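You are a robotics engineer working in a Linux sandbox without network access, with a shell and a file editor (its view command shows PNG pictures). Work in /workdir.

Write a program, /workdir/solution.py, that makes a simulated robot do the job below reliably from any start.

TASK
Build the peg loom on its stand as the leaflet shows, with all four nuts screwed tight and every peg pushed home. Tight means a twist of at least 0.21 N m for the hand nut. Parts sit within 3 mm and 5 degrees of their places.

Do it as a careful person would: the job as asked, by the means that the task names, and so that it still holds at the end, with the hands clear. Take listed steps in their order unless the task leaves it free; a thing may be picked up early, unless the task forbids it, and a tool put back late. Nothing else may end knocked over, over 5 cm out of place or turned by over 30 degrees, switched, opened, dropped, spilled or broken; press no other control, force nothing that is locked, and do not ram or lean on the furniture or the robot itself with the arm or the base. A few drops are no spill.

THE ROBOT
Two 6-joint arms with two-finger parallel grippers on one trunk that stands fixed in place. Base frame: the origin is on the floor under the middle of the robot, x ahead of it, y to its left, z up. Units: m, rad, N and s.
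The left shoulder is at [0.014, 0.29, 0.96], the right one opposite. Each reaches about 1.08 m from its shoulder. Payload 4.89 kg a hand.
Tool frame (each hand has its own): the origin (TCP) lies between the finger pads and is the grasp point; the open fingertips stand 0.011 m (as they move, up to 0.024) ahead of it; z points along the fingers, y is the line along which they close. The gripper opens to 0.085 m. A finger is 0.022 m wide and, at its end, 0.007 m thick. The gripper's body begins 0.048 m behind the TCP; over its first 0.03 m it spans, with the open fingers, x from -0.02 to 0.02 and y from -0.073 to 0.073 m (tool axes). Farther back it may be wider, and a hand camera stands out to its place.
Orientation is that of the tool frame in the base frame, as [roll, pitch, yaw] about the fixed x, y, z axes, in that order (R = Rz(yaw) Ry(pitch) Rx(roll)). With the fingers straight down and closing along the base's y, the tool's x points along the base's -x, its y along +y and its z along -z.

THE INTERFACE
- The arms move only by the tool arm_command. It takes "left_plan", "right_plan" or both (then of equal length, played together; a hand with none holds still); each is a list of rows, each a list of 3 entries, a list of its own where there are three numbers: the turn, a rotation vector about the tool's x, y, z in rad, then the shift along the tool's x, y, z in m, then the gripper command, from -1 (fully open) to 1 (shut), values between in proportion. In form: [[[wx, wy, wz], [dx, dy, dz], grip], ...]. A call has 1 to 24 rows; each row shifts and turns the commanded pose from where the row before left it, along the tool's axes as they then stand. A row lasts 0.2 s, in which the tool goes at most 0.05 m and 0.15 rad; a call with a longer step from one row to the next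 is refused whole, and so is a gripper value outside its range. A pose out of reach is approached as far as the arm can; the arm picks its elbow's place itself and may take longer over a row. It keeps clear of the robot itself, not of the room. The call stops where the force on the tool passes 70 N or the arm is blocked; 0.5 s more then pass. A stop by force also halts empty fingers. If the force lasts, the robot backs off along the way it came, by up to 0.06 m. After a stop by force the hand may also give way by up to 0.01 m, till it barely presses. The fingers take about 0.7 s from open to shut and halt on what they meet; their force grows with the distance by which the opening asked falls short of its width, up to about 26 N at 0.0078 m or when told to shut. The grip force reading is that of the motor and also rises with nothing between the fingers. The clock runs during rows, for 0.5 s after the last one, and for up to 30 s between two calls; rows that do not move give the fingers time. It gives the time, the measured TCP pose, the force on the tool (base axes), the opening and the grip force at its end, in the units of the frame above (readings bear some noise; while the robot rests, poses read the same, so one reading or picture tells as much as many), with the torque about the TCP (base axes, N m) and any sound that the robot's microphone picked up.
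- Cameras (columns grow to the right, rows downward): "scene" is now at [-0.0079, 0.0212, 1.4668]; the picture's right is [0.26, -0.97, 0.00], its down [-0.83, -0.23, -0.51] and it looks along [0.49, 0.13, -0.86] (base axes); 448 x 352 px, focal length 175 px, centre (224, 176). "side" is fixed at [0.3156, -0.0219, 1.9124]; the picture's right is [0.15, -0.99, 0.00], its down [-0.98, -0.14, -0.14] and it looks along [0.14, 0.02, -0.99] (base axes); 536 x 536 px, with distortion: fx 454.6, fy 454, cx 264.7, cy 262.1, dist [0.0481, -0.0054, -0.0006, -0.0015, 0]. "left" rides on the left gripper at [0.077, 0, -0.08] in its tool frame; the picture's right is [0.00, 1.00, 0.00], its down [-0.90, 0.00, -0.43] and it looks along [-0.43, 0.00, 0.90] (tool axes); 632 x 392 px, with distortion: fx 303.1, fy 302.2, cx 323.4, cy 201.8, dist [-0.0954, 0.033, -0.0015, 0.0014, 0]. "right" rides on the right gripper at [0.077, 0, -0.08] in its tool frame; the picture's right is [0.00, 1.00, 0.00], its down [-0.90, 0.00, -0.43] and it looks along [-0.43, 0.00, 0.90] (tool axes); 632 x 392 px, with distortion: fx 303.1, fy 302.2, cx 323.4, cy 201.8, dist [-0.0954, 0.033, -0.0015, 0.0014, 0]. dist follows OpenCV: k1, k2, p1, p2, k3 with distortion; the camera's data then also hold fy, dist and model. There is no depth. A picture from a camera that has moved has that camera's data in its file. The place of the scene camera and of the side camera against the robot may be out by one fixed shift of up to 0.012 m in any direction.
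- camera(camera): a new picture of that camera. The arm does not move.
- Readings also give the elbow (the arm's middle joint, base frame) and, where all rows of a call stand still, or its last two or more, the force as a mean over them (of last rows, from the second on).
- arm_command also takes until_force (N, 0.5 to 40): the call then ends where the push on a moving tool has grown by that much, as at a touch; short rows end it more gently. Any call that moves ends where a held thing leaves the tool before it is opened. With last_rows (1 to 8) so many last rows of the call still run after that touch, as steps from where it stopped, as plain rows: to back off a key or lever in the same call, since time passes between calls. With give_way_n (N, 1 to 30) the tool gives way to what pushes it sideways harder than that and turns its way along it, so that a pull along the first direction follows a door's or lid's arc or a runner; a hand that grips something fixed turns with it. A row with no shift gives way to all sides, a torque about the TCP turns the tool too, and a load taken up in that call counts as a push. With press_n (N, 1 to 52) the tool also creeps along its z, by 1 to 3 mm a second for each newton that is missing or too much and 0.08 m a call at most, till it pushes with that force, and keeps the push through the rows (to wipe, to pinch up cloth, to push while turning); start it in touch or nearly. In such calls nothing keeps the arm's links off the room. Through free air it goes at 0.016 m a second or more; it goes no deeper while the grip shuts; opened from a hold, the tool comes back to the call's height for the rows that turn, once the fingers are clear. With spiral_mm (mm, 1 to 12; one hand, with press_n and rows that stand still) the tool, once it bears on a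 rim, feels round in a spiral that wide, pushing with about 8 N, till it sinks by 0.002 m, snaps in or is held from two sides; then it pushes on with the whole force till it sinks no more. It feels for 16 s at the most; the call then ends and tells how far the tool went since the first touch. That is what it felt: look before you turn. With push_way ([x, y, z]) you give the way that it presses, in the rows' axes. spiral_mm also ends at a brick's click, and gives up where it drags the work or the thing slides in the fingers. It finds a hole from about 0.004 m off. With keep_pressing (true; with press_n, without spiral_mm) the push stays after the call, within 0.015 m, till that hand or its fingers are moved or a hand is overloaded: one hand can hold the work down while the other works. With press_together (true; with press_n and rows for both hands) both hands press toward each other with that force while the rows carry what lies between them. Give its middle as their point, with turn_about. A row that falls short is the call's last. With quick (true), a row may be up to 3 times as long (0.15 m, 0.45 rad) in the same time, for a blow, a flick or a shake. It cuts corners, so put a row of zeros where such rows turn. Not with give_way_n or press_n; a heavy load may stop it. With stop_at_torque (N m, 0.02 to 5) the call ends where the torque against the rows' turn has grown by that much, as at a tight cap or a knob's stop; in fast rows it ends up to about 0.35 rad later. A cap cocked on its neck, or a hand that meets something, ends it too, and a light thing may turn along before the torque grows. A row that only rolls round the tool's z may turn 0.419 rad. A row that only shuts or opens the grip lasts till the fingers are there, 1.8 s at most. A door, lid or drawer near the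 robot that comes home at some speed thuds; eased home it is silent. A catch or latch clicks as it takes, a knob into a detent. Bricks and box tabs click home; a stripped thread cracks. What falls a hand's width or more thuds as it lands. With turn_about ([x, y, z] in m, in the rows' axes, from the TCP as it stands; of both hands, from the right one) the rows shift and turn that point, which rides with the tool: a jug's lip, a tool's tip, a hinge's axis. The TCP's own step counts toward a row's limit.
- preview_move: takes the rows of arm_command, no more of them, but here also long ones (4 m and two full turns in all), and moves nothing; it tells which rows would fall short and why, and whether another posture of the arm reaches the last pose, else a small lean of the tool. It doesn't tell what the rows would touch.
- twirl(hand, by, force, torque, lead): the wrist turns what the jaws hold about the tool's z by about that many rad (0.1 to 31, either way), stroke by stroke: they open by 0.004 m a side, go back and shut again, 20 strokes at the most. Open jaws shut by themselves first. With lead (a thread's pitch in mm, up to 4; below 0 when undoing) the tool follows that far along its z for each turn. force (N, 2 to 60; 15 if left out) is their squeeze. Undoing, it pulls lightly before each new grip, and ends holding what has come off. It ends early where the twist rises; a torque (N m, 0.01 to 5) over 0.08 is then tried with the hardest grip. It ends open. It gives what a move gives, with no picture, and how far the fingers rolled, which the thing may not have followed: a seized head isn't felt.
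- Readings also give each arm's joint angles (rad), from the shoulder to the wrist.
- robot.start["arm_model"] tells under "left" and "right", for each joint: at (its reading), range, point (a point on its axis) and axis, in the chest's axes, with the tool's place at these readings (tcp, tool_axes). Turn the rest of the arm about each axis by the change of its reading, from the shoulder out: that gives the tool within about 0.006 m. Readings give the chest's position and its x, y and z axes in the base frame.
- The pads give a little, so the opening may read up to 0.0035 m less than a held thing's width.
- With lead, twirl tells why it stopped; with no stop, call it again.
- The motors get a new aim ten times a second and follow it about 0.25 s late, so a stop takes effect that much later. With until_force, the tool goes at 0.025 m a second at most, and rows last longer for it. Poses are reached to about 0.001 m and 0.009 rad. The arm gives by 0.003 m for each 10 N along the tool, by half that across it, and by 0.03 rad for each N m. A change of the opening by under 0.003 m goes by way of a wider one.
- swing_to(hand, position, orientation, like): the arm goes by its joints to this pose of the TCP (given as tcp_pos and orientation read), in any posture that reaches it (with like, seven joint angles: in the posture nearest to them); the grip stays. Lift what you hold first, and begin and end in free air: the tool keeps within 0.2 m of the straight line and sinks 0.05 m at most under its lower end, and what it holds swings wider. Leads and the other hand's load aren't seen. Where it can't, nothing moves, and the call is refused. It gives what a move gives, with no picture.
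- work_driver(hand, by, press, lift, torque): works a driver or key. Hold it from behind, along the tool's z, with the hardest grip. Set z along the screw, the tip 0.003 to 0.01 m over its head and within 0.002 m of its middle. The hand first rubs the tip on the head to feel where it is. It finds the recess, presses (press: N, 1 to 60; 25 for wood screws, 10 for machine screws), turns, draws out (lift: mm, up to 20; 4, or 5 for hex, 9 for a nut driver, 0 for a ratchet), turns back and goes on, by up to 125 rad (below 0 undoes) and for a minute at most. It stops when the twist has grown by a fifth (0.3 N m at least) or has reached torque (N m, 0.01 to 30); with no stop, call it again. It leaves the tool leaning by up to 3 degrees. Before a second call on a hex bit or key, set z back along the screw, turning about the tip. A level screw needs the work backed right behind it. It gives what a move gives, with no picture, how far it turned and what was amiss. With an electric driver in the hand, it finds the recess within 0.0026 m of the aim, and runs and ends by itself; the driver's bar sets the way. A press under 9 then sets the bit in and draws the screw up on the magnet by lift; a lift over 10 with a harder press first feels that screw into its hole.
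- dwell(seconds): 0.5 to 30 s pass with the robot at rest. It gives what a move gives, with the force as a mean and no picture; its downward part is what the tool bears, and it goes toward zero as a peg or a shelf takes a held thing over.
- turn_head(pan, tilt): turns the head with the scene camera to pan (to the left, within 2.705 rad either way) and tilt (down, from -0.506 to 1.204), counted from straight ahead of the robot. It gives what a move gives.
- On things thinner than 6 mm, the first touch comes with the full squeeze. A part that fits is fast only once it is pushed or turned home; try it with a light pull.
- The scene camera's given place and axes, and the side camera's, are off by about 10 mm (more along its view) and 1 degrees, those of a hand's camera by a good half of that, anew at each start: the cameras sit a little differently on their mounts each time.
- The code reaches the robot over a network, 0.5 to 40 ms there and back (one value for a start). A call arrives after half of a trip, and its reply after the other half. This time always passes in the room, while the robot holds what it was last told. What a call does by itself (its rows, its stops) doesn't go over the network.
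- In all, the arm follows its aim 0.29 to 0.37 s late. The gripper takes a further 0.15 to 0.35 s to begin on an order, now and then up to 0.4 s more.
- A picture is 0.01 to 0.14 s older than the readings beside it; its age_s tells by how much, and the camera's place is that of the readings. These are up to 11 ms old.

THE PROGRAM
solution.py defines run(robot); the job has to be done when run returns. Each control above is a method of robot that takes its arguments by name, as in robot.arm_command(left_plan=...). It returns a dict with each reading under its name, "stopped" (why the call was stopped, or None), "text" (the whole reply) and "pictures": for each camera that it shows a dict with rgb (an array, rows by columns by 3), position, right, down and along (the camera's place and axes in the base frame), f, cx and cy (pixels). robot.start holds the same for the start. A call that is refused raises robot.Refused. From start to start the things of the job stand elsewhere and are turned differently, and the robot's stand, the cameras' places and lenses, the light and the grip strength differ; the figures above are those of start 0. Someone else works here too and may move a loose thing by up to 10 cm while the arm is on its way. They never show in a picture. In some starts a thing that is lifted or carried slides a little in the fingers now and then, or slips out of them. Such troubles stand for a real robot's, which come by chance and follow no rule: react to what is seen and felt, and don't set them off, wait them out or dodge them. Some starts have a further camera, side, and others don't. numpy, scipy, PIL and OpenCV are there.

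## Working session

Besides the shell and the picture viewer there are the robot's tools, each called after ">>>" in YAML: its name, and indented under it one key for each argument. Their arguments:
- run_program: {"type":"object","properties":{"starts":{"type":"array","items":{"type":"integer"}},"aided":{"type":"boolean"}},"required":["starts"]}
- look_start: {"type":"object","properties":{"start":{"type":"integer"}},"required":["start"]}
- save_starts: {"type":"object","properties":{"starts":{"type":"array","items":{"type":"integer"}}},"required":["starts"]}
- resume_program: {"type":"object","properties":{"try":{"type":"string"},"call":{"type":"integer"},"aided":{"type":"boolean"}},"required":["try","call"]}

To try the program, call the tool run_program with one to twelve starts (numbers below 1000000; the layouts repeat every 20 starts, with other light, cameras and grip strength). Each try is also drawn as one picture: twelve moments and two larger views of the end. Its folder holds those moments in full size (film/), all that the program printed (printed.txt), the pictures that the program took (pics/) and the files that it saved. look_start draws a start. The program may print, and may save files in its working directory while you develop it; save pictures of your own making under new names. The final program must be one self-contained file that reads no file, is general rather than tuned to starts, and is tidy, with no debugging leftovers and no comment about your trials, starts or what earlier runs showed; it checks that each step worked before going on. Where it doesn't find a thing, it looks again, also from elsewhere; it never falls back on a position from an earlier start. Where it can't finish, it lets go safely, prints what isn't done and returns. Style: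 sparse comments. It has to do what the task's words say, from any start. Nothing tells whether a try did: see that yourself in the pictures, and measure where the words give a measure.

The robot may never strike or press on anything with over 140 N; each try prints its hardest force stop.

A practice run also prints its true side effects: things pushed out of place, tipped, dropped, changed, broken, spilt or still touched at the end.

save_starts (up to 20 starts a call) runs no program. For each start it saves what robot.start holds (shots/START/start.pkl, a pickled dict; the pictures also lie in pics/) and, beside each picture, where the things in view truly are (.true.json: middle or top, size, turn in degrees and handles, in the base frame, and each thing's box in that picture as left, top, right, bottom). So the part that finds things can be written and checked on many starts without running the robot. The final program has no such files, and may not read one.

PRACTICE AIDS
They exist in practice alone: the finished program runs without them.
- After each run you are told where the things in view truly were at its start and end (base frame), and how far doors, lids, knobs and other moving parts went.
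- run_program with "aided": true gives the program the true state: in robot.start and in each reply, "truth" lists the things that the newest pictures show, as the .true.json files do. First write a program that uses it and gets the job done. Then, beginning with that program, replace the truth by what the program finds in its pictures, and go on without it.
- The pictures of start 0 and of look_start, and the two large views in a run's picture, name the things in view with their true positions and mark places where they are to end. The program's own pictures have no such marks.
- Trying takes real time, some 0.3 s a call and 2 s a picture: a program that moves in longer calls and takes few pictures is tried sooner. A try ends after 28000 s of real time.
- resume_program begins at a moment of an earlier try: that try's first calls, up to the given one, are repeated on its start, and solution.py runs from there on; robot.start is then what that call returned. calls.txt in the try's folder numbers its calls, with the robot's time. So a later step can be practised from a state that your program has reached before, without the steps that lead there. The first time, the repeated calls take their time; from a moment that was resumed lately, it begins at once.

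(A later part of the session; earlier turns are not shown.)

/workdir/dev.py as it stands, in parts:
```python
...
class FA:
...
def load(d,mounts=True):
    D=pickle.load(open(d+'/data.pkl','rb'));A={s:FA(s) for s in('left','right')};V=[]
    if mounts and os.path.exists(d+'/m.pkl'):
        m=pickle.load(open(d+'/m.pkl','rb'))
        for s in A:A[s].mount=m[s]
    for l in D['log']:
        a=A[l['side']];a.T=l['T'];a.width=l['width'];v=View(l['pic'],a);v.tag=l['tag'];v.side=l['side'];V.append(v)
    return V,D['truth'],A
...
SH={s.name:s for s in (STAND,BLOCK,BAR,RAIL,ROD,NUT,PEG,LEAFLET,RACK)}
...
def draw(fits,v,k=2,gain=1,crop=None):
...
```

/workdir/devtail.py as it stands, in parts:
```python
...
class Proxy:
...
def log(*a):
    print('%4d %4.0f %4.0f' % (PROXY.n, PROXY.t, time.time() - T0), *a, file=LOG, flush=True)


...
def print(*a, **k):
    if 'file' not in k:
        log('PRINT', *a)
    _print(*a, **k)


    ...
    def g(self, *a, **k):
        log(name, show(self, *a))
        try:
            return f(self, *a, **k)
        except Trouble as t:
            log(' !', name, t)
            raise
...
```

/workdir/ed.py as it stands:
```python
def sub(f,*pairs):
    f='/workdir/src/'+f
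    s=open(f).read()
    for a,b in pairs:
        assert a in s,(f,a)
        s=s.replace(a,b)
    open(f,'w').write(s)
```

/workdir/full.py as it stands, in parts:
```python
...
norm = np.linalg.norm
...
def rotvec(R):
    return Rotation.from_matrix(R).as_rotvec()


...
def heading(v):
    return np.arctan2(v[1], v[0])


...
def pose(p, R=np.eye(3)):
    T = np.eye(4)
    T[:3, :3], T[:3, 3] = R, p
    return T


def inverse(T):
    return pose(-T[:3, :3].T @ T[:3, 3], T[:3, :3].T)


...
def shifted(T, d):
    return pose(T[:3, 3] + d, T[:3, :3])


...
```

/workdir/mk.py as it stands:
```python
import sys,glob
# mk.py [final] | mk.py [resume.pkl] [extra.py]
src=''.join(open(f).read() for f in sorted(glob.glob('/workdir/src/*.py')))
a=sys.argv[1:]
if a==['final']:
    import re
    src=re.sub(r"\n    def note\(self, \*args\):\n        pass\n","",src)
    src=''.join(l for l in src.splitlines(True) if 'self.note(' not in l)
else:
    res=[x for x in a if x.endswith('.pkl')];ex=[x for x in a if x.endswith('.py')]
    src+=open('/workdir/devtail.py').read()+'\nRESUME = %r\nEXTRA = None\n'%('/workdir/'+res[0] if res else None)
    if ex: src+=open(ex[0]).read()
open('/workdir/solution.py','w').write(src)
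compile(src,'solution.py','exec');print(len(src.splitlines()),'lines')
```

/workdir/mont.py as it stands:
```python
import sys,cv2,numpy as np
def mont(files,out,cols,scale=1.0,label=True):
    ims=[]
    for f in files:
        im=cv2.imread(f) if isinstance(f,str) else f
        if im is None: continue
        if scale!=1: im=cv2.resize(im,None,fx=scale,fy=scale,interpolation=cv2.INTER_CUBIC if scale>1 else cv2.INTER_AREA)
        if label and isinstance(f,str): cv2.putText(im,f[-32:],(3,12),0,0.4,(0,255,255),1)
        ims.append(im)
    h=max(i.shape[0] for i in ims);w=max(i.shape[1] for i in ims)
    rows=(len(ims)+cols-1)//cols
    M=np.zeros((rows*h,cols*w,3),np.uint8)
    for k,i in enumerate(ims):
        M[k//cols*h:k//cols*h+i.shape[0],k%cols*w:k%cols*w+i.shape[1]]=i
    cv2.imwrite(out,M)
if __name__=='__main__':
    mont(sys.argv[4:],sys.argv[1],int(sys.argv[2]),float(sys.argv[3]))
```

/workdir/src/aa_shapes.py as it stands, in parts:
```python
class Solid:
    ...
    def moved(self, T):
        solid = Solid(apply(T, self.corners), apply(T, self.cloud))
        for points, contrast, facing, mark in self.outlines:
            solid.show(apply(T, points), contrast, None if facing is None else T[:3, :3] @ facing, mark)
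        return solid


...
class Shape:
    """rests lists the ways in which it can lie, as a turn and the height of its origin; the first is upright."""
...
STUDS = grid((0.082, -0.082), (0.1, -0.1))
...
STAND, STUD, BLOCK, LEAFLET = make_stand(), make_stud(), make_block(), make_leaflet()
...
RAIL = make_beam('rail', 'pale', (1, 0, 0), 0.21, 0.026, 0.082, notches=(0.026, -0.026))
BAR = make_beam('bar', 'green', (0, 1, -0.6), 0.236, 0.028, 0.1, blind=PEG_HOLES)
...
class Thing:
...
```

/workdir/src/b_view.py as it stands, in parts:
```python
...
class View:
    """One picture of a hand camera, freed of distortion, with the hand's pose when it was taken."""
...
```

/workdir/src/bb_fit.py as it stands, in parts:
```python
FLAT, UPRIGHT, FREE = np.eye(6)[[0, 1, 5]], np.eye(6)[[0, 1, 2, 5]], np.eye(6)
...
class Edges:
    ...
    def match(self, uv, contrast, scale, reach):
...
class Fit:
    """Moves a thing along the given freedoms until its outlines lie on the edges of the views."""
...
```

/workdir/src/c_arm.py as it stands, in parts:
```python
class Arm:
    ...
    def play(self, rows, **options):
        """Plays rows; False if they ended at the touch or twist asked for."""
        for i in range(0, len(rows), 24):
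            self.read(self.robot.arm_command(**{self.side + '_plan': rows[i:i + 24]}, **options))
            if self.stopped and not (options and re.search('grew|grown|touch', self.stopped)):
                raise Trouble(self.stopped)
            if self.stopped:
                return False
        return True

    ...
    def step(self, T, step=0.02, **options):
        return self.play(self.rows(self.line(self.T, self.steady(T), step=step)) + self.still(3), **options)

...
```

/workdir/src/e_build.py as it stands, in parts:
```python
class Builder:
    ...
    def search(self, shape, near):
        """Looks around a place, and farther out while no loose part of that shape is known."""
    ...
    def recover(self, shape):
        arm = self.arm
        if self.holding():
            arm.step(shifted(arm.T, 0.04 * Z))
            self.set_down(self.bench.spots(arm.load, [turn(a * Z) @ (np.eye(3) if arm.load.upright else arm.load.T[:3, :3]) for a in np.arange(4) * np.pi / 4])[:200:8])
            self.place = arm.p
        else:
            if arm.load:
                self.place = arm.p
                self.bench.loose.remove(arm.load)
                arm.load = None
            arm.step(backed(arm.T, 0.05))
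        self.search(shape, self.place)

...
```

```bash
cd /workdir && cat runs/023_start0/log.txt; cat runs/023_start0/calls.txt | tail -32 | tr '\n' ';'
```

```text
  48    0   38 install rail [  0. 100.] built 0 loose ba ba ra ra ro ro nu nu nu nu pe pe pe pe pe pe pe pe pe pe 
  48    0   38 pick left rail at [503.62 284.57 749.09] slack 0.014
  51  117   43    look left 1
  63  138   56    look left 2
  63  138   56    hold 0.46 q0.43 m0.86 n212 [-0.21 -0.   -0.11  1.98]
  75  159   72    stop: stopped in row 9 (left hand): the force on the tool changed by as much as was asked; the commanded pose now lies on the row's line, as far along as th {'until_force': 9}
  75  159   72  ! install stopped in row 9 (left hand): the force on the tool changed by as much as was asked; the commanded pose now lies on the row's line, as far along as the tool got
  75  159   72 PRINT trying again: stopped in row 9 (left hand): the force on the tool changed by as much as was asked; the commanded pose now lies on the row's line, as far along as the tool got
  75  159   72 recover 
  76  161   74 set_down 
  76  161   76  ! set_down no free way for the left arm
  76  161   76  ! recover no free way for the left arm
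  76  161   76 PRINT not finished: no free way for the left arm
  76  161   76 end
45 103.1 s arm_command;46 103.2 s camera;47 107.0 s arm_command;48 107.0 s camera;49 112.5 s arm_command;50 117.0 s arm_command;51 117.0 s camera;52 119.7 s arm_command;53 121.2 s arm_command;54 122.7 s arm_command;55 124.1 s arm_command;56 127.0 s arm_command;57 129.1 s arm_command;58 130.5 s arm_command;59 132.0 s arm_command;60 133.7 s arm_command;61 135.3 s arm_command;62 138.3 s arm_command;63 138.3 s camera;64 140.8 s arm_command;65 142.3 s arm_command;66 143.7 s arm_command;67 145.2 s arm_command;68 146.7 s arm_command;69 148.1 s arm_command;70 149.6 s arm_command;71 151.1 s arm_command;72 152.6 s arm_command;73 154.6 s arm_command;74 156.7 s arm_command;75 159.0 s arm_command;76 160.8 s arm_command;
```

```bash
cd /workdir && python - <<'EOF'
from ed import sub
sub('c_arm.py',("re.search('grew|grown|touch', self.stopped)","'asked' in self.stopped"))
sub('e_build.py',("""            arm.step(shifted(arm.T, 0.04 * Z))
            self.set_down""","""            arm.step(shifted(arm.T, 0.06 * Z))
            self.set_down"""))
EOF
python mk.py runs/022_start0/state_0048.pkl
```

```text
1406 lines
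```

>>> resume_program:
  try: "022_start0"
  call: 48
  aided: true

```text
start 0: the program ran to its end; ended at 1283 s after 962 calls; force stops 1, the hardest at 70 N; side effects: loom rack tipped; loom rack on the floor; loom rack was pushed out of place; loom nut3 is still touched; picture: runs/024_start0/film.png
truly, at the start (base frame, m): loom stand middle [0.492, 0.11, 0.773], turned -90.0 degrees; notched rail middle [0.504, 0.284, 0.749], turned 168.0 degrees; peg bar middle [0.444, 0.354, 0.749], turned -2.0 degrees; lease rod middle [0.301, 0.163, 0.758], turned -89.0 degrees; warp peg middle [0.302, -0.248, 0.76], turned -75.0 degrees; warp peg middle [0.655, -0.158, 0.76], turned -60.0 degrees; warp peg middle [0.378, -0.239, 0.76], turned -24.0 degrees; warp peg middle [0.275, -0.198, 0.76], turned -45.0 degrees; warp peg middle [0.421, -0.181, 0.76], turned 166.0 degrees; notched rail middle [0.507, 0.426, 0.749], turned 2.0 degrees; peg bar middle [0.452, 0.495, 0.749], turned 10.0 degrees; lease rod middle [0.345, 0.164, 0.758], turned -89.0 degrees; warp peg middle [0.641, -0.195, 0.76], turned 171.0 degrees; warp peg middle [0.606, -0.256, 0.76], turned -65.0 degrees; warp peg middle [0.436, -0.255, 0.76], turned -75.0 degrees; warp peg middle [0.373, -0.16, 0.76], turned 7.0 degrees
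truly, at the end (base frame, m): loom stand middle [0.303, -0.1, 0.808], turned -102.0 degrees; notched rail middle [0.322, -0.005, 0.834], turned 167.0 degrees; peg bar middle [0.38, -0.122, 0.826], turned -102.0 degrees; lease rod middle [0.262, 0.16, 0.758], turned -124.0 degrees; warp peg middle [0.294, -0.26, 0.76], turned -75.0 degrees; warp peg middle [0.655, -0.158, 0.76], turned -60.0 degrees; warp peg middle [0.375, -0.26, 0.76], turned -9.0 degrees; warp peg middle [0.295, -0.248, 0.746], turned 48.0 degrees; warp peg middle [0.237, -0.242, 0.746], turned 25.0 degrees; notched rail middle [0.283, -0.192, 0.774], turned -12.0 degrees; peg bar middle [0.22, -0.087, 0.816], turned -102.0 degrees; lease rod middle [0.302, 0.141, 0.758], turned -124.0 degrees; warp peg middle [0.641, -0.195, 0.76], turned 171.0 degrees; warp peg middle [0.606, -0.256, 0.76], turned -65.0 degrees; warp peg middle [0.407, -0.267, 0.747], turned -65.0 degrees; warp peg middle [0.319, -0.251, 0.746], turned 52.0 degrees
trying again: the stand is not where it was
trying again: the stand is not where it was
trying again: the bar does not go in
trying again: stopped in row 2 (left hand): the force on the tool passed its limit at 70 N (the readings are from after the stop); the commanded pose is now the measured one
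not finished: no free place for the nut
```

```bash
cd /workdir && grep -v "look\|stroke" runs/024_start0/log.txt | cut -c1-170 | sed 's/loose.*//' | head -100
```

```text
  48    0    0 install rail [  0. 100.] built 0 
  48    0    0 pick left rail at [503.62 284.57 749.09] slack 0.014
  64  140   19    hold 0.60 q0.61 m0.94 n212 [-0.16 -0.   -0.32 -3.19]
  78  163   36    stop: stopped in row 2 (left hand): the force on the tool changed by as much as was asked; the commanded pose now lies on the row's line, as far along a
  79  164   37    stop: stopped in row 4 (left hand): the force on the tool changed by as much as was asked; the commanded pose now lies on the row's line, as far along a
  80  166   38    stop: stopped in row 5 (left hand): the force on the tool changed by as much as was asked; the commanded pose now lies on the row's line, as far along a
  82  168   40    stop: stopped in row 1 (left hand): the force on the tool changed by as much as was asked; the commanded pose now lies on the row's line, as far along a
  84  171   42    stop: stopped in row 2 (left hand): the force on the tool changed by as much as was asked; the commanded pose now lies on the row's line, as far along a
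  86  173   45    stop: stopped in row 2 (left hand): the force on the tool changed by as much as was asked; the commanded pose now lies on the row's line, as far along a
  87  174   46    stop: stopped in row 3 (left hand): the force on the tool changed by as much as was asked; the commanded pose now lies on the row's line, as far along a
  88  175   47    stop: stopped in row 3 (left hand): the force on the tool changed by as much as was asked; the commanded pose now lies on the row's line, as far along a
  90  178   50    stop: stopped in row 3 (left hand): the force on the tool changed by as much as was asked; the commanded pose now lies on the row's line, as far along a
  92  180   52    stop: stopped in row 1 (left hand): the force on the tool changed by as much as was asked; the commanded pose now lies on the row's line, as far along a
  93  181   53    stop: stopped in row 3 (left hand): the force on the tool changed by as much as was asked; the commanded pose now lies on the row's line, as far along a
  95  184   56    stop: stopped in row 3 (left hand): the force on the tool changed by as much as was asked; the commanded pose now lies on the row's line, as far along a
  96  186   58    insert  [ 0.15  0.12 -0.4  -1.4   0.7   8.  ]
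 102  194   64    seated q0.94 m0.95 n205 [0.11 0.39 0.  ]
 102  194   64 install rail [   0. -100.] built 1 
 102  194   64 pick left rail at [506.25 426.32 749.09] slack 0.014
 119  224   83    hold 0.58 q0.58 m0.87 n209 [-0.09 -0.   -0.45 -0.05]
 132  246  101    stop: stopped in row 9 (left hand): the force on the tool changed by as much as was asked; the commanded pose now lies on the row's line, as far along a
 134  249  104    stop: stopped in row 4 (left hand): the force on the tool changed by as much as was asked; the commanded pose now lies on the row's line, as far along a
 136  252  107    stop: stopped in row 3 (left hand): the force on the tool changed by as much as was asked; the commanded pose now lies on the row's line, as far along a
 138  255  109    stop: stopped in row 3 (left hand): the force on the tool changed by as much as was asked; the commanded pose now lies on the row's line, as far along a
 140  258  113    stop: stopped in row 4 (left hand): the force on the tool changed by as much as was asked; the commanded pose now lies on the row's line, as far along a
 142  261  115    stop: stopped in row 3 (left hand): the force on the tool changed by as much as was asked; the commanded pose now lies on the row's line, as far along a
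 144  263  118    stop: stopped in row 3 (left hand): the force on the tool changed by as much as was asked; the commanded pose now lies on the row's line, as far along a
 146  266  120    stop: stopped in row 3 (left hand): the force on the tool changed by as much as was asked; the commanded pose now lies on the row's line, as far along a
 148  269  123    stop: stopped in row 3 (left hand): the force on the tool changed by as much as was asked; the commanded pose now lies on the row's line, as far along a
 150  272  126    stop: stopped in row 3 (left hand): the force on the tool changed by as much as was asked; the commanded pose now lies on the row's line, as far along a
 152  275  129    stop: stopped in row 4 (left hand): the force on the tool changed by as much as was asked; the commanded pose now lies on the row's line, as far along a
 154  277  131    stop: stopped in row 2 (left hand): the force on the tool changed by as much as was asked; the commanded pose now lies on the row's line, as far along a
 155  279  133    insert  [ 0.27 -0.41 -0.6  -1.9   1.3   4.8 ]
 161  287  140    seated q0.91 m0.95 n206 [0.24 0.56 0.  ]
 161  287  141 install bar [82.  0.] built 2 
 161  287  141 pick left bar at [443.77 354.56 749.09] slack 0.014
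 173  311  157    hold 0.44 q0.72 m0.89 n184 [-0.16 -0.    3.51  1.12]
 184  329  174    stop: stopped in row 5 (left hand): the force on the tool changed by as much as was asked; the commanded pose now lies on the row's line, as far along a
 185  330  176    stop: stopped in row 4 (left hand): the force on the tool changed by as much as was asked; the commanded pose now lies on the row's line, as far along a
 186  331  177    stop: stopped in row 4 (left hand): the force on the tool changed by as much as was asked; the commanded pose now lies on the row's line, as far along a
 187  332  179    stop: stopped in row 4 (left hand): the force on the tool changed by as much as was asked; the commanded pose now lies on the row's line, as far along a
 188  334  181    stop: stopped in row 4 (left hand): the force on the tool changed by as much as was asked; the commanded pose now lies on the row's line, as far along a
 189  335  182    stop: stopped in row 4 (left hand): the force on the tool changed by as much as was asked; the commanded pose now lies on the row's line, as far along a
 190  336  184    stop: stopped in row 4 (left hand): the force on the tool changed by as much as was asked; the commanded pose now lies on the row's line, as far along a
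 191  338  185    stop: stopped in row 4 (left hand): the force on the tool changed by as much as was asked; the commanded pose now lies on the row's line, as far along a
 192  339  187    stop: stopped in row 4 (left hand): the force on the tool changed by as much as was asked; the commanded pose now lies on the row's line, as far along a
 193  340  188    stop: stopped in row 4 (left hand): the force on the tool changed by as much as was asked; the commanded pose now lies on the row's line, as far along a
 194  342  190    stop: stopped in row 4 (left hand): the force on the tool changed by as much as was asked; the commanded pose now lies on the row's line, as far along a
 195  343  191    stop: stopped in row 5 (left hand): the force on the tool changed by as much as was asked; the commanded pose now lies on the row's line, as far along a
 196  344  193    stop: stopped in row 3 (left hand): the force on the tool changed by as much as was asked; the commanded pose now lies on the row's line, as far along a
 197  346  194    stop: stopped in row 5 (left hand): the force on the tool changed by as much as was asked; the commanded pose now lies on the row's line, as far along a
 198  347  196    stop: stopped in row 4 (left hand): the force on the tool changed by as much as was asked; the commanded pose now lies on the row's line, as far along a
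 199  348  197    stop: stopped in row 4 (left hand): the force on the tool changed by as much as was asked; the commanded pose now lies on the row's line, as far along a
 200  349  199    stop: stopped in row 4 (left hand): the force on the tool changed by as much as was asked; the commanded pose now lies on the row's line, as far along a
 201  351  201    stop: stopped in row 3 (left hand): the force on the tool changed by as much as was asked; the commanded pose now lies on the row's line, as far along a
 202  352  202    stop: stopped in row 3 (left hand): the force on the tool changed by as much as was asked; the commanded pose now lies on the row's line, as far along a
 203  353  203    stop: stopped in row 3 (left hand): the force on the tool changed by as much as was asked; the commanded pose now lies on the row's line, as far along a
 204  354  205    stop: stopped in row 4 (left hand): the force on the tool changed by as much as was asked; the commanded pose now lies on the row's line, as far along a
 205  356  206    stop: stopped in row 4 (left hand): the force on the tool changed by as much as was asked; the commanded pose now lies on the row's line, as far along a
 206  357  208    stop: stopped in row 5 (left hand): the force on the tool changed by as much as was asked; the commanded pose now lies on the row's line, as far along a
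 207  358  210    stop: stopped in row 4 (left hand): the force on the tool changed by as much as was asked; the commanded pose now lies on the row's line, as far along a
 208  360  212    stop: stopped in row 4 (left hand): the force on the tool changed by as much as was asked; the commanded pose now lies on the row's line, as far along a
 209  361  213    stop: stopped in row 4 (left hand): the force on the tool changed by as much as was asked; the commanded pose now lies on the row's line, as far along a
 209  361  213    insert  [-0.16 -0.04  6.   -0.9  -0.4   1.3 ]
 212  365  218    hold 0.10 q0.86 m0.97 n189 [-1.21 -0.    6.37 -5.67]
 212  365  218  ! install the stand is not where it was
 212  365  218 PRINT trying again: the stand is not where it was
 212  365  218 recover 
 213  367  220 set_down 
 216  375  228    stop: stopped in row 4 (left hand): the force on the tool changed by as much as was asked; the commanded pose now lies on the row's line, as far along a
 219  380  231 search 
 219  380  231 survey 
 225  393  240 update 
 225  393  241 install bar [82.  0.] built 2 
 225  393  241 pick left bar at [467.86 385.57 749.33] slack 0.014
 236  416  260    hold 0.91 q0.79 m0.94 n174 [-0.46 -0.   -0.08  1.75]
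 245  431  276    stop: stopped in row 5 (left hand): the force on the tool changed by as much as was asked; the commanded pose now lies on the row's line, as far along a
 247  434  280    stop: stopped in row 3 (left hand): the force on the tool changed by as much as was asked; the commanded pose now lies on the row's line, as far along a
 249  436  283    stop: stopped in row 3 (left hand): the force on the tool changed by as much as was asked; the commanded pose now lies on the row's line, as far along a
 250  438  285    stop: stopped in row 4 (left hand): the force on the tool changed by as much as was asked; the commanded pose now lies on the row's line, as far along a
 251  439  287    insert  [ 0.11 -0.37 27.54  0.7  -2.6   6.6 ]
 254  443  291    hold 0.88 q0.88 m0.95 n174 [-1.12  0.    0.41 -4.03]
 254  443  291  ! install the stand is not where it was
 254  443  291 PRINT trying again: the stand is not where it was
 254  443  291 recover 
 255  445  293 set_down 
 260  457  302    stop: stopped in row 5 (left hand): the force on the tool changed by as much as was asked; the commanded pose now lies on the row's line, as far along a
 261  458  303    stop: stopped in row 3 (left hand): the force on the tool changed by as much as was asked; the commanded pose now lies on the row's line, as far along a
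 262  459  304    stop: stopped in row 3 (left hand): the force on the tool changed by as much as was asked; the commanded pose now lies on the row's line, as far along a
 263  460  305    stop: stopped in row 2 (left hand): the force on the tool changed by as much as was asked; the commanded pose now lies on the row's line, as far along a
 264  461  306    stop: stopped in row 3 (left hand): the force on the tool changed by as much as was asked; the commanded pose now lies on the row's line, as far along a
 265  462  307    stop: stopped in row 3 (left hand): the force on the tool changed by as much as was asked; the commanded pose now lies on the row's line, as far along a
 266  464  308    stop: stopped in row 3 (left hand): the force on the tool changed by as much as was asked; the commanded pose now lies on the row's line, as far along a
 267  465  309    stop: stopped in row 3 (left hand): the force on the tool changed by as much as was asked; the commanded pose now lies on the row's line, as far along a
 268  466  310    stop: stopped in row 3 (left hand): the force on the tool changed by as much as was asked; the commanded pose now lies on the row's line, as far along a
 269  467  311    stop: stopped in row 3 (left hand): the force on the tool changed by as much as was asked; the commanded pose now lies on the row's line, as far along a
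 270  468  313    stop: stopped in row 3 (left hand): the force on the tool changed by as much as was asked; the commanded pose now lies on the row's line, as far along a
 271  469  314    stop: stopped in row 3 (left hand): the force on the tool changed by as much as was asked; the commanded pose now lies on the row's line, as far along a
 272  470  315    stop: stopped in row 3 (left hand): the force on the tool changed by as much as was asked; the commanded pose now lies on the row's line, as far along a
 273  472  316    stop: stopped in row 3 (left hand): the force on the tool changed by as much as was asked; the commanded pose now lies on the row's line, as far along a
```

View /workdir/runs/024_start0/film.png

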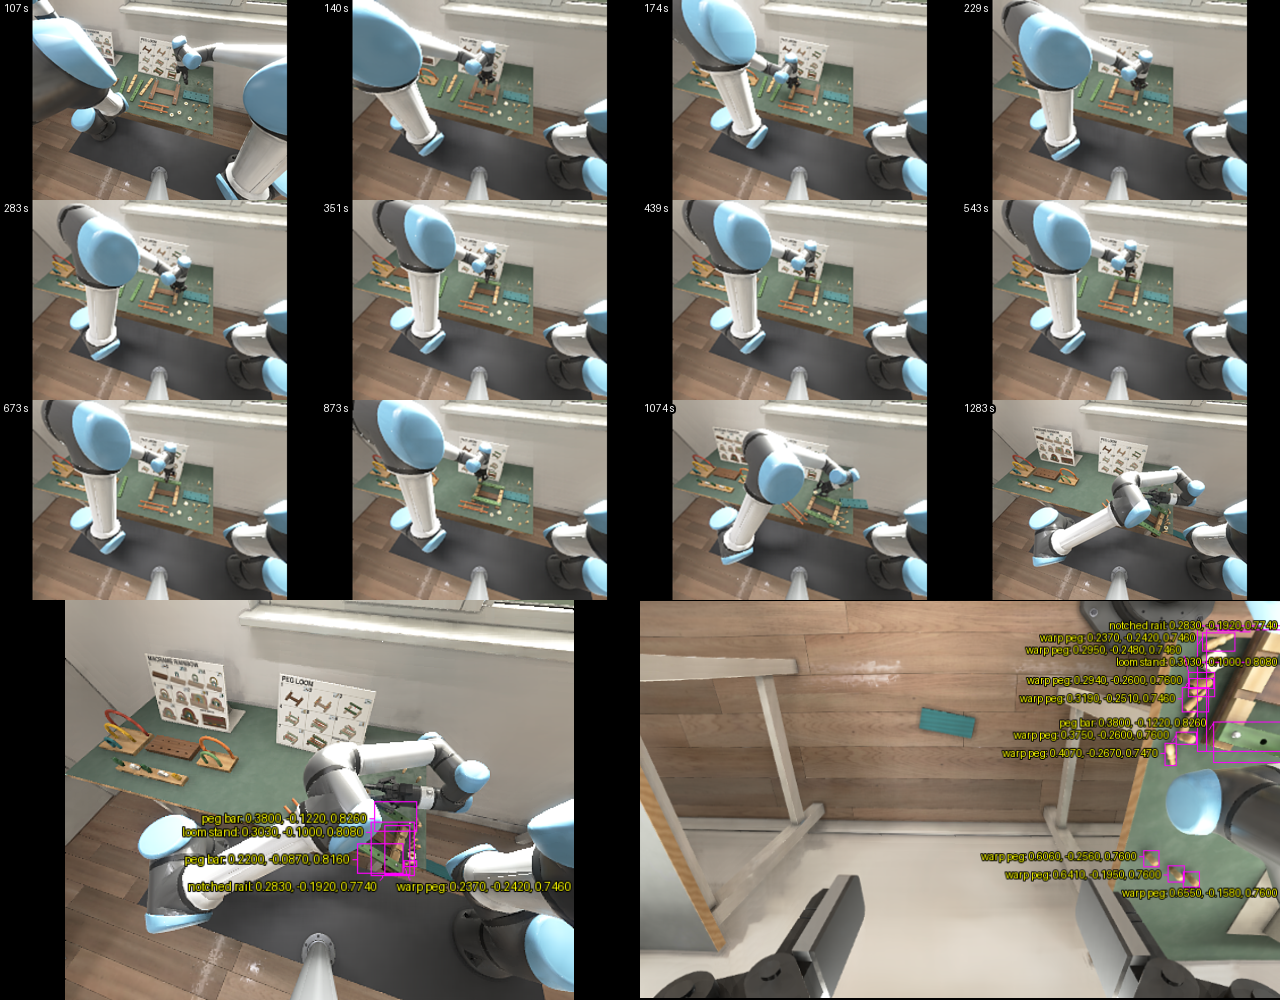

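```bash
cd /workdir && cat > lg.py <<'EOF'
import sys,re,glob
# lg.py RUN [from] [to] [exclude regex]
f=glob.glob('/workdir/runs/%s*/log.txt'%sys.argv[1])[0]
a=int(sys.argv[2]) if len(sys.argv)>2 else 0;b=int(sys.argv[3]) if len(sys.argv)>3 else 99999
ex=sys.argv[4] if len(sys.argv)>4 else 'look|survey'
n=0
for l in open(f):
    m=re.match(r'\s*(\d+) ',l)
    if m and not a<=int(m[1])<=b: continue
    if re.search(ex,l): continue
    if 'stop: ' in l and 'asked' in l: n+=1;continue
    l=re.sub(r'\s+',' ',l.split(' loose ')[0]).strip()
    w=l.split(' ')
    if m: l=' '.join(w[:1]+w[3:])
    print(('(%d stops) '%n if n else '')+l[:170]);n=0
EOF
python lg.py 024 273 1100 | awk '/stroke/{c++; if(c%4!=0) next} {print}' | head -120
```

```text
(16 stops) 291 search
298 update
298 install bar [82. 0.] built 2
298 pick left bar at [465.93 385.23 749.11] slack 0.014
311 hold 0.89 q0.87 m0.94 n174 [-0.39 -0. -0.25 0.62]
(12 stops) 344 insert [ 0.31 0.03 27.12 -0.6 0.4 8.8 ]
347 hold 0.88 q0.86 m0.98 n173 [-0.2 0. -0.33 -1.49]
(1 stops) 357 insert [ 0.04 0.45 27.02 -1.4 -1.2 6.7 ]
358 ! install the bar does not go in
358 PRINT trying again: the bar does not go in
358 recover
359 set_down
(1 stops) 367 search
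373 update
373 install bar [82. 0.] built 2
373 pick left bar at [468.75 384.43 749.35] slack 0.014
384 hold 0.77 q0.67 m0.98 n177 [-0.09 0. -0.36 4.04]
(11 stops) 418 insert [-0.16 -0.5 -0.04 -1.2 0.5 6.8 ]
425 seated q0.93 m0.97 n264 [-0.53 0.02 0. ]
425 install bar [-82. 0.] built 3
426 pick left bar at [451.74 495.32 749.09] slack 0.014
438 hold 0.93 q0.92 m0.96 n176 [-0.89 0. 0.37 -8.43]
(2 stops) 452 insert [ 0.99 -0.09 0.1 -0.3 -1.4 8.4 ]
458 seated q0.89 m0.97 n261 [-0.4 -1.07 0. ]
458 install nut [ 82. 100.] built 4
458 pick left nut at [419.62 -82.57 749.09] slack 0.014
472 hold 0.67 q0.64 m0.93 n85 [ -0.94 0. 0.3 -29.03]
472 guide q0.68 m0.50 n17 [0.73 0.08 0. ]
(12 stops) 494 insert [0.25 0.1 7.5 0.8 2.4 4. ]
498 stroke [-0.15 -2. 7.2 -0.29 -0.02 1.6 6.9 4.4 ]
502 stroke [-0.55 -5.2 7. -0.29 -0.06 -0.6 5.9 1.6 ]
506 stroke [-1.15 -9.5 7. -0.29 -0.02 0.6 4.4 0.9 ]
510 stroke [ -1.55 -12.8 6.6 -0.29 0.09 0.6 6. 1.4 ]
514 stroke [ -2.65 -16.5 6.7 -0.29 -0.02 2.3 4.6 1.9 ]
518 stroke [ -3.35 -19.3 6.4 -0.29 -0.03 2.4 5.8 2.1 ]
522 stroke [ -4.15 -23.1 6.3 -0.3 0. 0.7 4.7 1.9 ]
526 stroke [ -5.15 -26.8 6.2 -0.3 0.02 0.1 4.6 2.4 ]
530 stroke [ -5.95 -29.8 6.1 -0.29 0.02 1. 5.9 3.3 ]
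534 stroke [ -6.65 -32.9 5.9 -0.3 -0.02 2.3 5.6 1.1 ]
538 stroke [ -7.45 -36.9 5.8 -0.3 -0.04 3.1 3.5 -0.6 ]
542 stroke [ -8.85 -40. 5.6 -0.29 -0.03 1.3 2.8 -0.6 ]
546 stroke [ -9.65 -42.8 5.5 -0.3 0.01 0.7 5.8 0.5 ]
550 stroke [-10.95 -46.2 5.2 -0.3 0.03 0.9 5.6 0.4 ]
554 stroke [-11.75 -49.9 5.1 -0.3 -0.03 0.7 3.3 -0.4 ]
558 stroke [-12.45 -52.9 5.2 -0.3 0.03 0.9 5.5 -1.1 ]
562 stroke [-13.35 -56.3 5.1 -0.3 -0.03 1.2 3.8 -2.4 ]
566 stroke [-15.45 -60. 4.9 -0.29 -0.02 0.9 4.7 0.9 ]
570 stroke [-16.35 -62.1 4.9 -0.3 -0.01 2. 5.3 -0.2 ]
574 stroke [-17.25 -65.9 5.2 -0.3 0.01 1.8 5.1 -0.2 ]
578 stroke [-18.85 -69.1 4.9 -0.3 0.02 1.1 4.8 0.1 ]
582 stroke [-19.95 -71.8 4.6 -0.3 -0.01 1.9 4.5 -0.8 ]
586 stroke [-21.05 -75.6 4.7 -0.3 -0.01 1.7 5. -0.8 ]
590 stroke [-22.35 -78.4 4.7 -0.3 0.02 1.2 5. 1. ]
594 stroke [-23.75 -82.1 5.3 -0.3 -0.03 1.4 5.1 -0.6 ]
598 stroke [-25.05 -84.5 4.7 -0.3 0.02 1.8 5.3 -1.1 ]
602 stroke [-26.75 -87.9 4.8 -0.3 -0.04 2.3 2.7 -2.9 ]
606 stroke [-27.85 -90.7 4.6 -0.3 0.03 2.4 4.1 -0.4 ]
610 stroke [-28.85 -94.4 4.7 -0.3 0. 1.5 3.1 -1.9 ]
614 stroke [-30.05 -96.8 4.9 -0.29 -0.01 1.2 4.4 -1.8 ]
618 stroke [-32.15 -99.6 4.4 -0.3 -0.04 1.2 4.3 -0.8 ]
622 stroke [ -33.25 -102.2 4.7 -0.3 0.02 1. 4.5 -0.9 ]
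626 stroke [ -34.45 -106. 4.8 -0.3 0. 2.1 3.4 -2.3 ]
630 stroke [ -36.75 -108.9 4.7 -0.3 -0.02 1.2 4.9 -1.3 ]
634 stroke [ -37.55 -110.8 4.6 -0.3 0. 1.1 5. -1.1 ]
638 stroke [ -39.95 -114.2 4.9 -0.29 0.01 1.1 4.3 -1.3 ]
642 stroke [ -40.85 -116.8 4.5 -0.3 0.01 1.5 4.5 -2.2 ]
646 stroke [ -42.35 -120. 4.6 -0.3 -0.01 2.5 4.5 -0.6 ]
650 stroke [ -43.65 -122.1 4.9 -0.3 0. 1.7 5.1 -1.9 ]
654 stroke [ -45.65 -125.2 4.6 -0.3 0.03 1.7 2.9 -2.4 ]
658 stroke [ -47.15 -128.1 4.4 -0.3 -0.01 1.8 5. -1. ]
662 stroke [ -48.95 -130.3 4.9 -0.29 -0.01 2.4 3.8 -1.7 ]
666 stroke [ -50.95 -133. 5.1 -0.3 0.02 1.8 4.3 -1.1 ]
670 stroke [ -52.15 -136.4 4.9 -0.3 0. 2.4 3.9 -1.9 ]
674 stroke [ -53.75 -138.2 5.1 -0.3 0.06 1.6 4.9 -1.5 ]
678 stroke [ -56.15 -140.6 4.6 -0.3 0.13 1.6 3.3 -0.4 ]
682 stroke [ -56.65 -143.6 4.6 -0.3 0. 2.6 5.4 -0.1 ]
686 stroke [ -58.85 -146. 5.1 -0.29 0.12 2.4 4.5 -0.8 ]
690 stroke [ -61.35 -149.2 5.1 -0.29 0.12 2.1 4.1 -1. ]
694 stroke [ -62.25 -151.7 5.1 -0.3 0.1 2.5 5.2 -1.8 ]
698 stroke [ -65.35 -155.8 4.7 -0.29 0.04 2.1 3.7 -1.2 ]
702 stroke [ -68.85 -161. 4.8 -0.29 0.1 1.8 4.2 -1.2 ]
706 stroke [ -72.35 -165.3 5.1 -0.29 0.16 2.3 4.1 -2.4 ]
710 stroke [ -76.35 -170.5 5.1 -0.29 0.2 2.2 4. -0.9 ]
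714 stroke [ -77.25 -171.8 4.2 -0.3 0.03 1.3 4.8 -1.2 ]
718 stroke [ -79.05 -175.2 4.9 -0.29 0. 0.7 3.1 -2.1 ]
722 stroke [ -79.75 -177.1 4.2 -0.3 0.01 1.3 4.7 -1. ]
726 stroke [ -81.35 -179.5 4.1 -0.29 0.06 0.9 3.7 -1.5 ]
730 stroke [ -84.05 -182.7 3.8 -0.29 0.14 1.7 4.9 -1.1 ]
734 stroke [ -85.95 -184.6 4.2 -0.29 0.19 2.5 3.2 -0.1 ]
738 stroke [ -87.55 -186.6 4.2 -0.29 0.17 2.3 5.8 -0.9 ]
742 stroke [ -88.25 -187.7 3.8 -0.29 0.04 1. 4.6 -2.1 ]
(1 stops) 746 stroke stopped in row 2 (left hand): [ -89.65 -189.1 3.4 -0.3 -0.05 -1.4 1. -1.8 ]
750 stroke [ -89.65 -190.1 3.8 -0.29 -0.02 2.1 3.8 -1.3 ]
754 stroke [ -90.65 -192.1 3.4 -0.29 0.04 1.9 3.5 -2.2 ]
758 stroke [ -92.75 -194.3 3.7 -0.29 0.11 2.6 4.1 -1.8 ]
762 stroke [ -94.95 -195.7 3.6 -0.29 0.12 1.8 3. -1.5 ]
766 stroke [ -96.75 -198. 3.3 -0.29 0.11 1.9 4.6 -1.1 ]
770 stroke [ -97.85 -199.7 3.6 -0.29 0.15 2.3 5. -1.5 ]
774 stroke [ -99.35 -200.9 3.5 -0.29 -0.02 1.9 3.2 -2.4 ]
778 stroke [-101.35 -202.8 3.3 -0.29 0.08 1.1 2.3 -2.3 ]
782 stroke [-103.55 -205. 3.2 -0.29 0.13 1.5 3.1 -2.2 ]
786 sound: ['heard: thud, thud']
786 stroke [-104.95 -206.4 3.3 -0.29 -0.02 1.5 4.2 -2.2 ]
790 stroke [-106.85 -208.7 3.1 -0.29 0. 2.1 3.6 -1.4 ]
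794 stroke [-107.35 -209.6 2.7 -0.29 0.07 2.2 5.5 0.1 ]
798 stroke [-109.25 -211.5 2.7 -0.3 0.11 2. 2.1 -0.4 ]
802 stroke [-109.95 -212.6 2.6 -0.3 -0.02 -1.1 1.8 -1.2 ]
806 stroke [-111.35 -213.9 2.5 -0.29 0.1 2.5 3.9 -0.8 ]
810 stroke [-112.85 -215.7 2.2 -0.29 0.06 3.1 4.7 0.7 ]
814 stroke [-114.25 -217.1 2.4 -0.29 0.13 3.3 2.3 -0.1 ]
818 stroke [-115.65 -218.3 2.1 -0.29 -0.08 -0.3 1.3 -1. ]
(1 stops) 822 stroke stopped in row 2 (left hand): [-116.65 -219.5 1.8 -0.29 -0.03 -1.2 0.8 -1. ]
826 stroke [-116.75 -220. 2. -0.29 0.12 2.3 3.5 -0.6 ]
830 stroke [-117.35 -221.1 1.9 -0.29 0.06 1.8 5. 0.8 ]
834 stroke [-118.05 -222.4 1.8 -0.29 0.05 2.1 3.8 -0.8 ]
838 stroke [-120.65 -224.4 1.3 -0.29 0.07 2.1 4.1 -1.5 ]
842 stroke [-122.65 -225.7 1.4 -0.29 0.07 2.7 2.7 0.9 ]
846 stroke [-124.55 -227.1 1.2 -0.29 0.04 2. 2.5 -1.5 ]
850 stroke [-126.25 -229.1 1.2 -0.29 0.01 0.9 3.1 -2.8 ]
854 stroke [-127.45 -230.4 0.8 -0.29 0.02 1.4 3. -1.5 ]
```

```bash
cd /workdir && cat >> dev.py <<'EOF'
def rv(run,n):
    "view, things, load of a logged run"
    d=pickle.load(open(glob.glob('/workdir/runs/%s*/view_%04d.pkl'%(run,n))[0],'rb'))
    a=FA(d['side']);a.T=d['T'];a.width=d['width'];a.mount=d['mount'];a.tone=d['tone']
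    pic=dict(d['pic']);pic['rgb']=cv2.imdecode(pic['rgb'],1)
    v=View(pic,a);v.truth=d['truth']
    things=[Thing(SH[s],T) for s,T in d['things'] or []]
    ld=d['load'] and min((t for t in things if t.shape.name==d['load'][0]),key=lambda t:norm(t.p-d['load'][1][:3,3]))
    return v,things,ld
def views_of(run): return [int(f[-8:-4]) for f in sorted(glob.glob('/workdir/runs/%s*/view_*.pkl'%run))]
EOF
cat > t6.py <<'EOF'
from dev import *
ims=[]
for n in (64,119,173,212,236,254,311,347,384,438):
    v,T,ld=rv('024',n);st=T[0];oth=[t for t in T if t is not st]
    built=[t for t in T if t.shape is RAIL and t is not ld and norm(t.p-st.p)<0.13]
    f=Fit(st,[v],oth,FLAT,0.005)
    out=[]
    for x,y in STUDS:
        s=Thing(STUD,f.T@pose([x,y,0]));g=Fit(s,[v],[ld],FLAT[:2],0.003)
        out.append((inverse(f.T)@g.T)[:2,3]-(x,y) if g.count>8 else (np.nan,np.nan))
    h=Fit(ld,[v],[],FREE,0.005);H=inverse(v.hand)@h.T;H0=inverse(v.hand)@ld.T
    print(n,'stand q%.2f n%d'%(f.quality,f.count),(f.p*1000)[:2].round(1),'%.1f'%(1000*heading(f.T[:3,0])),'studs',(1000*np.array(out)).round(1).tolist())
    print('    hold q%.2f'%h.quality,(1000*(H-H0)[:3,3]).round(2),(1000*rotvec(H[:3,:3]@H0[:3,:3].T)).round(1),'w',v.width)
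    ims.append(draw([f,h],v,1.5))
cv2.imwrite('v/a.png',np.vstack([np.hstack([ims[0],ims[4]]),np.hstack([ims[5],ims[6]])]))
import pickle
S=pickle.load(open('runs/022_start0/state_0048.pkl','rb'))
class R: start=S['start']
for s in('left','right'):
    a=Arm(R,s);print(a.axes[5],a.tip[:3,2],a.limits.tolist())
EOF
python t6.py
```

```text
64 stand q0.95 n438 [491.3 110.3] 1.1 studs [[nan, nan], [nan, nan], [0.0, 0.0], [-0.2, 1.6]]
    hold q0.61 [-0.16  0.12 -0.32] [ 0.9 -3.6 -4.2] w 0.0258
119 stand q0.82 n330 [491.3 110.5] 3.4 studs [[nan, nan], [nan, nan], [0.3, -0.1], [-0.2, 0.4]]
    hold q0.62 [-0.09 -0.16 -0.45] [ 3.5 -0.7 -2.1] w 0.0259
173 stand q0.62 n87 [491.1 109.6] 4.0 studs [[nan, nan], [nan, nan], [nan, nan], [nan, nan]]
    hold q0.95 [-0.63 -0.1   4.16] [-36.5  -7.2  -1.5] w 0.028
212 stand q0.51 n88 [493.5 109. ] 11.3 studs [[nan, nan], [nan, nan], [-1.7, 0.4], [nan, nan]]
    hold q0.86 [-1.26  0.08  6.44] [-38.3  -5.2   1.9] w 0.028
236 stand q0.58 n87 [486.2 109.6] 12.8 studs [[-0.9, 2.3], [nan, nan], [0.9, 1.4], [nan, nan]]
    hold q0.92 [-0.8  -0.1   0.38] [-43.2  -2.1   0.8] w 0.0279
254 stand q0.56 n89 [485.5 109.2] 12.5 studs [[nan, nan], [nan, nan], [nan, nan], [nan, nan]]
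    hold q0.89 [-1.15  0.47  0.44] [-57.5  -4.   -0. ] w 0.0279
311 stand q0.67 n74 [488.3 109.4] 12.5 studs [[-3.1, 2.3], [nan, nan], [-0.9, -0.4], [nan, nan]]
    hold q0.89 [-0.69  0.2   0.08] [-59.7  -1.7  -2. ] w 0.028
347 stand q0.55 n90 [486.8 109.5] 11.7 studs [[-1.4, 2.3], [nan, nan], [-0.3, 1.6], [nan, nan]]
    hold q0.86 [-0.69  0.45  0.18] [-53.8  -4.6   0.7] w 0.028
384 stand q0.66 n69 [494.  109.2] 11.3 studs [[-0.0, 0.0], [nan, nan], [-4.3, 1.0], [nan, nan]]
    hold q0.84 [-0.3   0.64 -0.04] [-62.5  -2.3   0.4] w 0.028
438 stand q0.71 n58 [482. 109.] 14.5 studs [[nan, nan], [nan, nan], [1.4, 0.0], [nan, nan]]
    hold q0.92 [-0.98  0.05  0.45] [-39.3  -7.6   2.2] w 0.0283
[-0.0002  0.0003  1.    ] [ 0.0002 -0.0003 -1.    ] [[-2.96706, 2.96706], [-1.65806, 1.95477], [0.03491, 2.86234], [-1.15192, 4.76475], [-2.96706, 2.96706], [-3.05433, 3.05433]]
[ 0.0007  0.0005 -1.    ] [ 0.0007  0.0005 -1.    ] [[-2.96706, 2.96706], [-1.65806, 1.95477], [0.03491, 2.86234], [-1.15192, 4.76475], [-2.96706, 2.96706], [-3.05433, 3.05433]]
```

View /workdir/v/a.png

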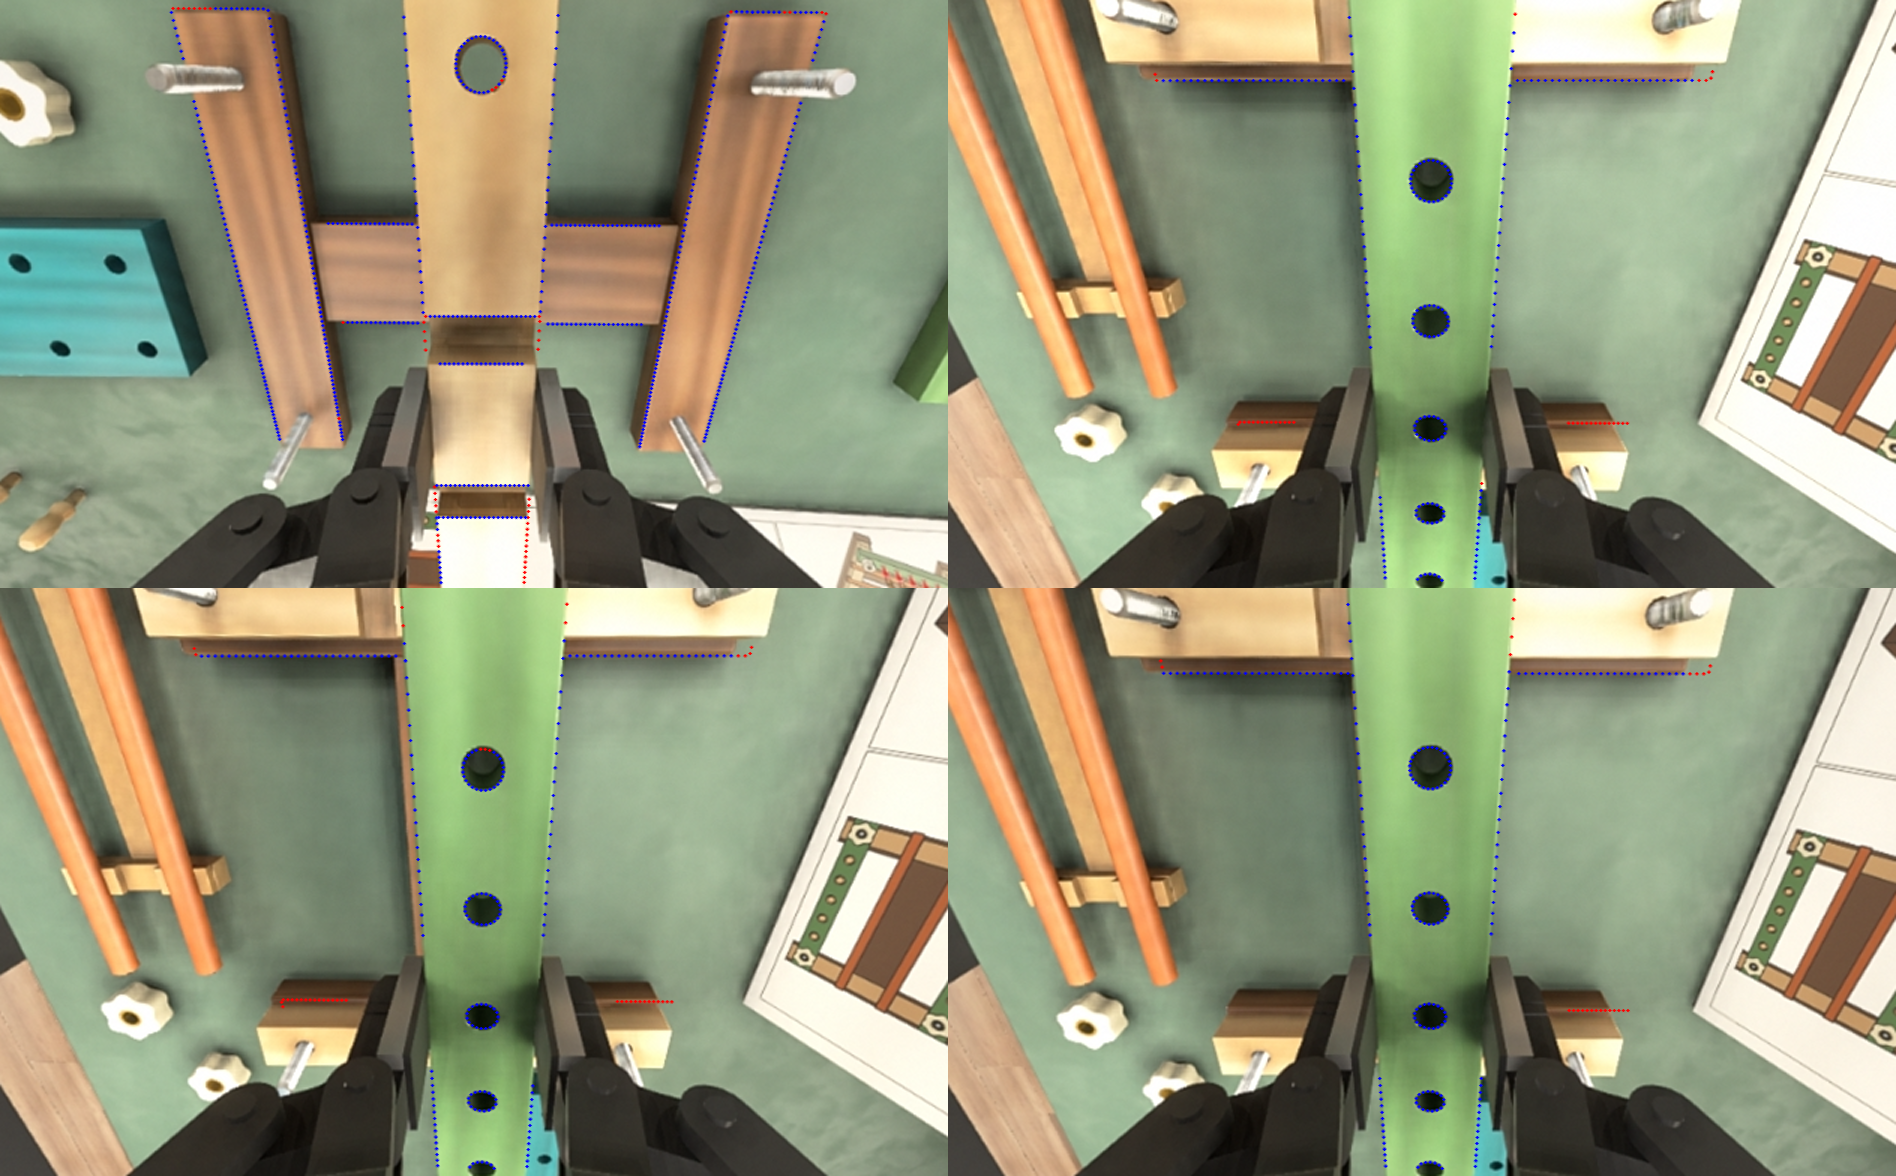

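```bash
cd /workdir && cat > t6.py <<'EOF'
from dev import *
ims=[]
for n in (161,173,212,219,222,225,236,254,311,347,384,425,438,458):
    if n not in views_of('024'): continue
    v,T,ld=rv('024',n);st=T[0];oth=[t for t in T if t is not st]
    built=[t for t in T if t.shape in(RAIL,BAR) and t is not ld and norm(t.p-st.p)<0.13]
    sol=STAND.solids+[s.moved(inverse(st.T)@t.T) for t in built for s in t.shape.solids]
    oth=[t for t in oth if t not in built]
    f=Fit(Thing(Shape('loom','warm',sol),st.T),[v],oth,FLAT,0.005)
    out=[];G=[]
    for x,y in STUDS:
        s=Thing(STUD,f.T@pose([x,y,0]));g=Fit(s,[v],[ld] if ld else [],FLAT[:2],0.003);G.append(g)
        out.append((inverse(f.T)@g.T)[:2,3]-(x,y) if g.count>8 else (np.nan,np.nan))
    print(n,'prior',(st.p*1000)[:2].round(1),'%.1f'%(1000*heading(st.T[:3,0])),'loom q%.2f n%d'%(f.quality,f.count),(f.p*1000)[:2].round(1),'%.1f'%(1000*heading(f.T[:3,0])),'studs',(1000*np.array(out)).round(1).tolist())
    if n in(161,236,384,438): ims.append(draw([f]+G,v,1.5))
cv2.imwrite('v/a.png',np.vstack([np.hstack(ims[:2]),np.hstack(ims[2:])]))
EOF
python t6.py
```

```text
161 prior [491.7 110.5] 0.7 loom q0.79 n768 [491.8 110.6] 2.2 studs [[0.1, -0.3], [-0.2, -0.5], [-0.3, -0.2], [-1.5, -0.7]]
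173 prior [491.8 110.6] 2.2 loom q0.65 n213 [492.4 110.3] 7.5 studs [[nan, nan], [nan, nan], [nan, nan], [nan, nan]]
212 prior [492.4 110.3] 7.5 loom q0.53 n181 [498.2 109.6] 16.4 studs [[0.0, 0.0], [nan, nan], [-5.1, 0.2], [nan, nan]]
225 prior [492.4 110.3] 7.5 loom q0.64 n167 [489.4 110.4] 12.1 studs [[nan, nan], [nan, nan], [0.0, 0.0], [nan, nan]]
236 prior [488.5 110.6] 9.8 loom q0.61 n188 [490.3 110. ] 12.5 studs [[0.2, -0.9], [nan, nan], [0.4, 0.3], [nan, nan]]
254 prior [490.3 110. ] 12.5 loom q0.43 n199 [483.7 109.9] 12.7 studs [[nan, nan], [nan, nan], [nan, nan], [nan, nan]]
311 prior [488.3 110.8] 8.5 loom q0.67 n184 [491.1 109.8] 12.7 studs [[-1.0, 3.6], [nan, nan], [-3.8, 1.0], [nan, nan]]
347 prior [491.1 109.8] 12.6 loom q0.64 n184 [494.5 110. ] 13.4 studs [[0.0, 0.0], [nan, nan], [-4.7, 0.8], [nan, nan]]
384 prior [488.6 110.9] 9.3 loom q0.68 n193 [481.  109.6] 14.9 studs [[1.2, 1.6], [nan, nan], [3.1, 2.0], [nan, nan]]
425 prior [481.  109.6] 14.9 loom q0.92 n865 [480.8 109.7] 12.9 studs [[0.0, -0.5], [0.1, 1.1], [-0.2, -1.7], [-0.4, -0.1]]
438 prior [480.8 109.7] 12.9 loom q0.79 n343 [480.4 109.7] 17.4 studs [[nan, nan], [nan, nan], [2.7, -0.3], [nan, nan]]
458 prior [480.4 109.7] 17.4 loom q0.89 n1029 [480.2 109.2] 18.4 studs [[0.7, 0.2], [0.6, -0.1], [0.3, 0.9], [0.2, 0.5]]
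```

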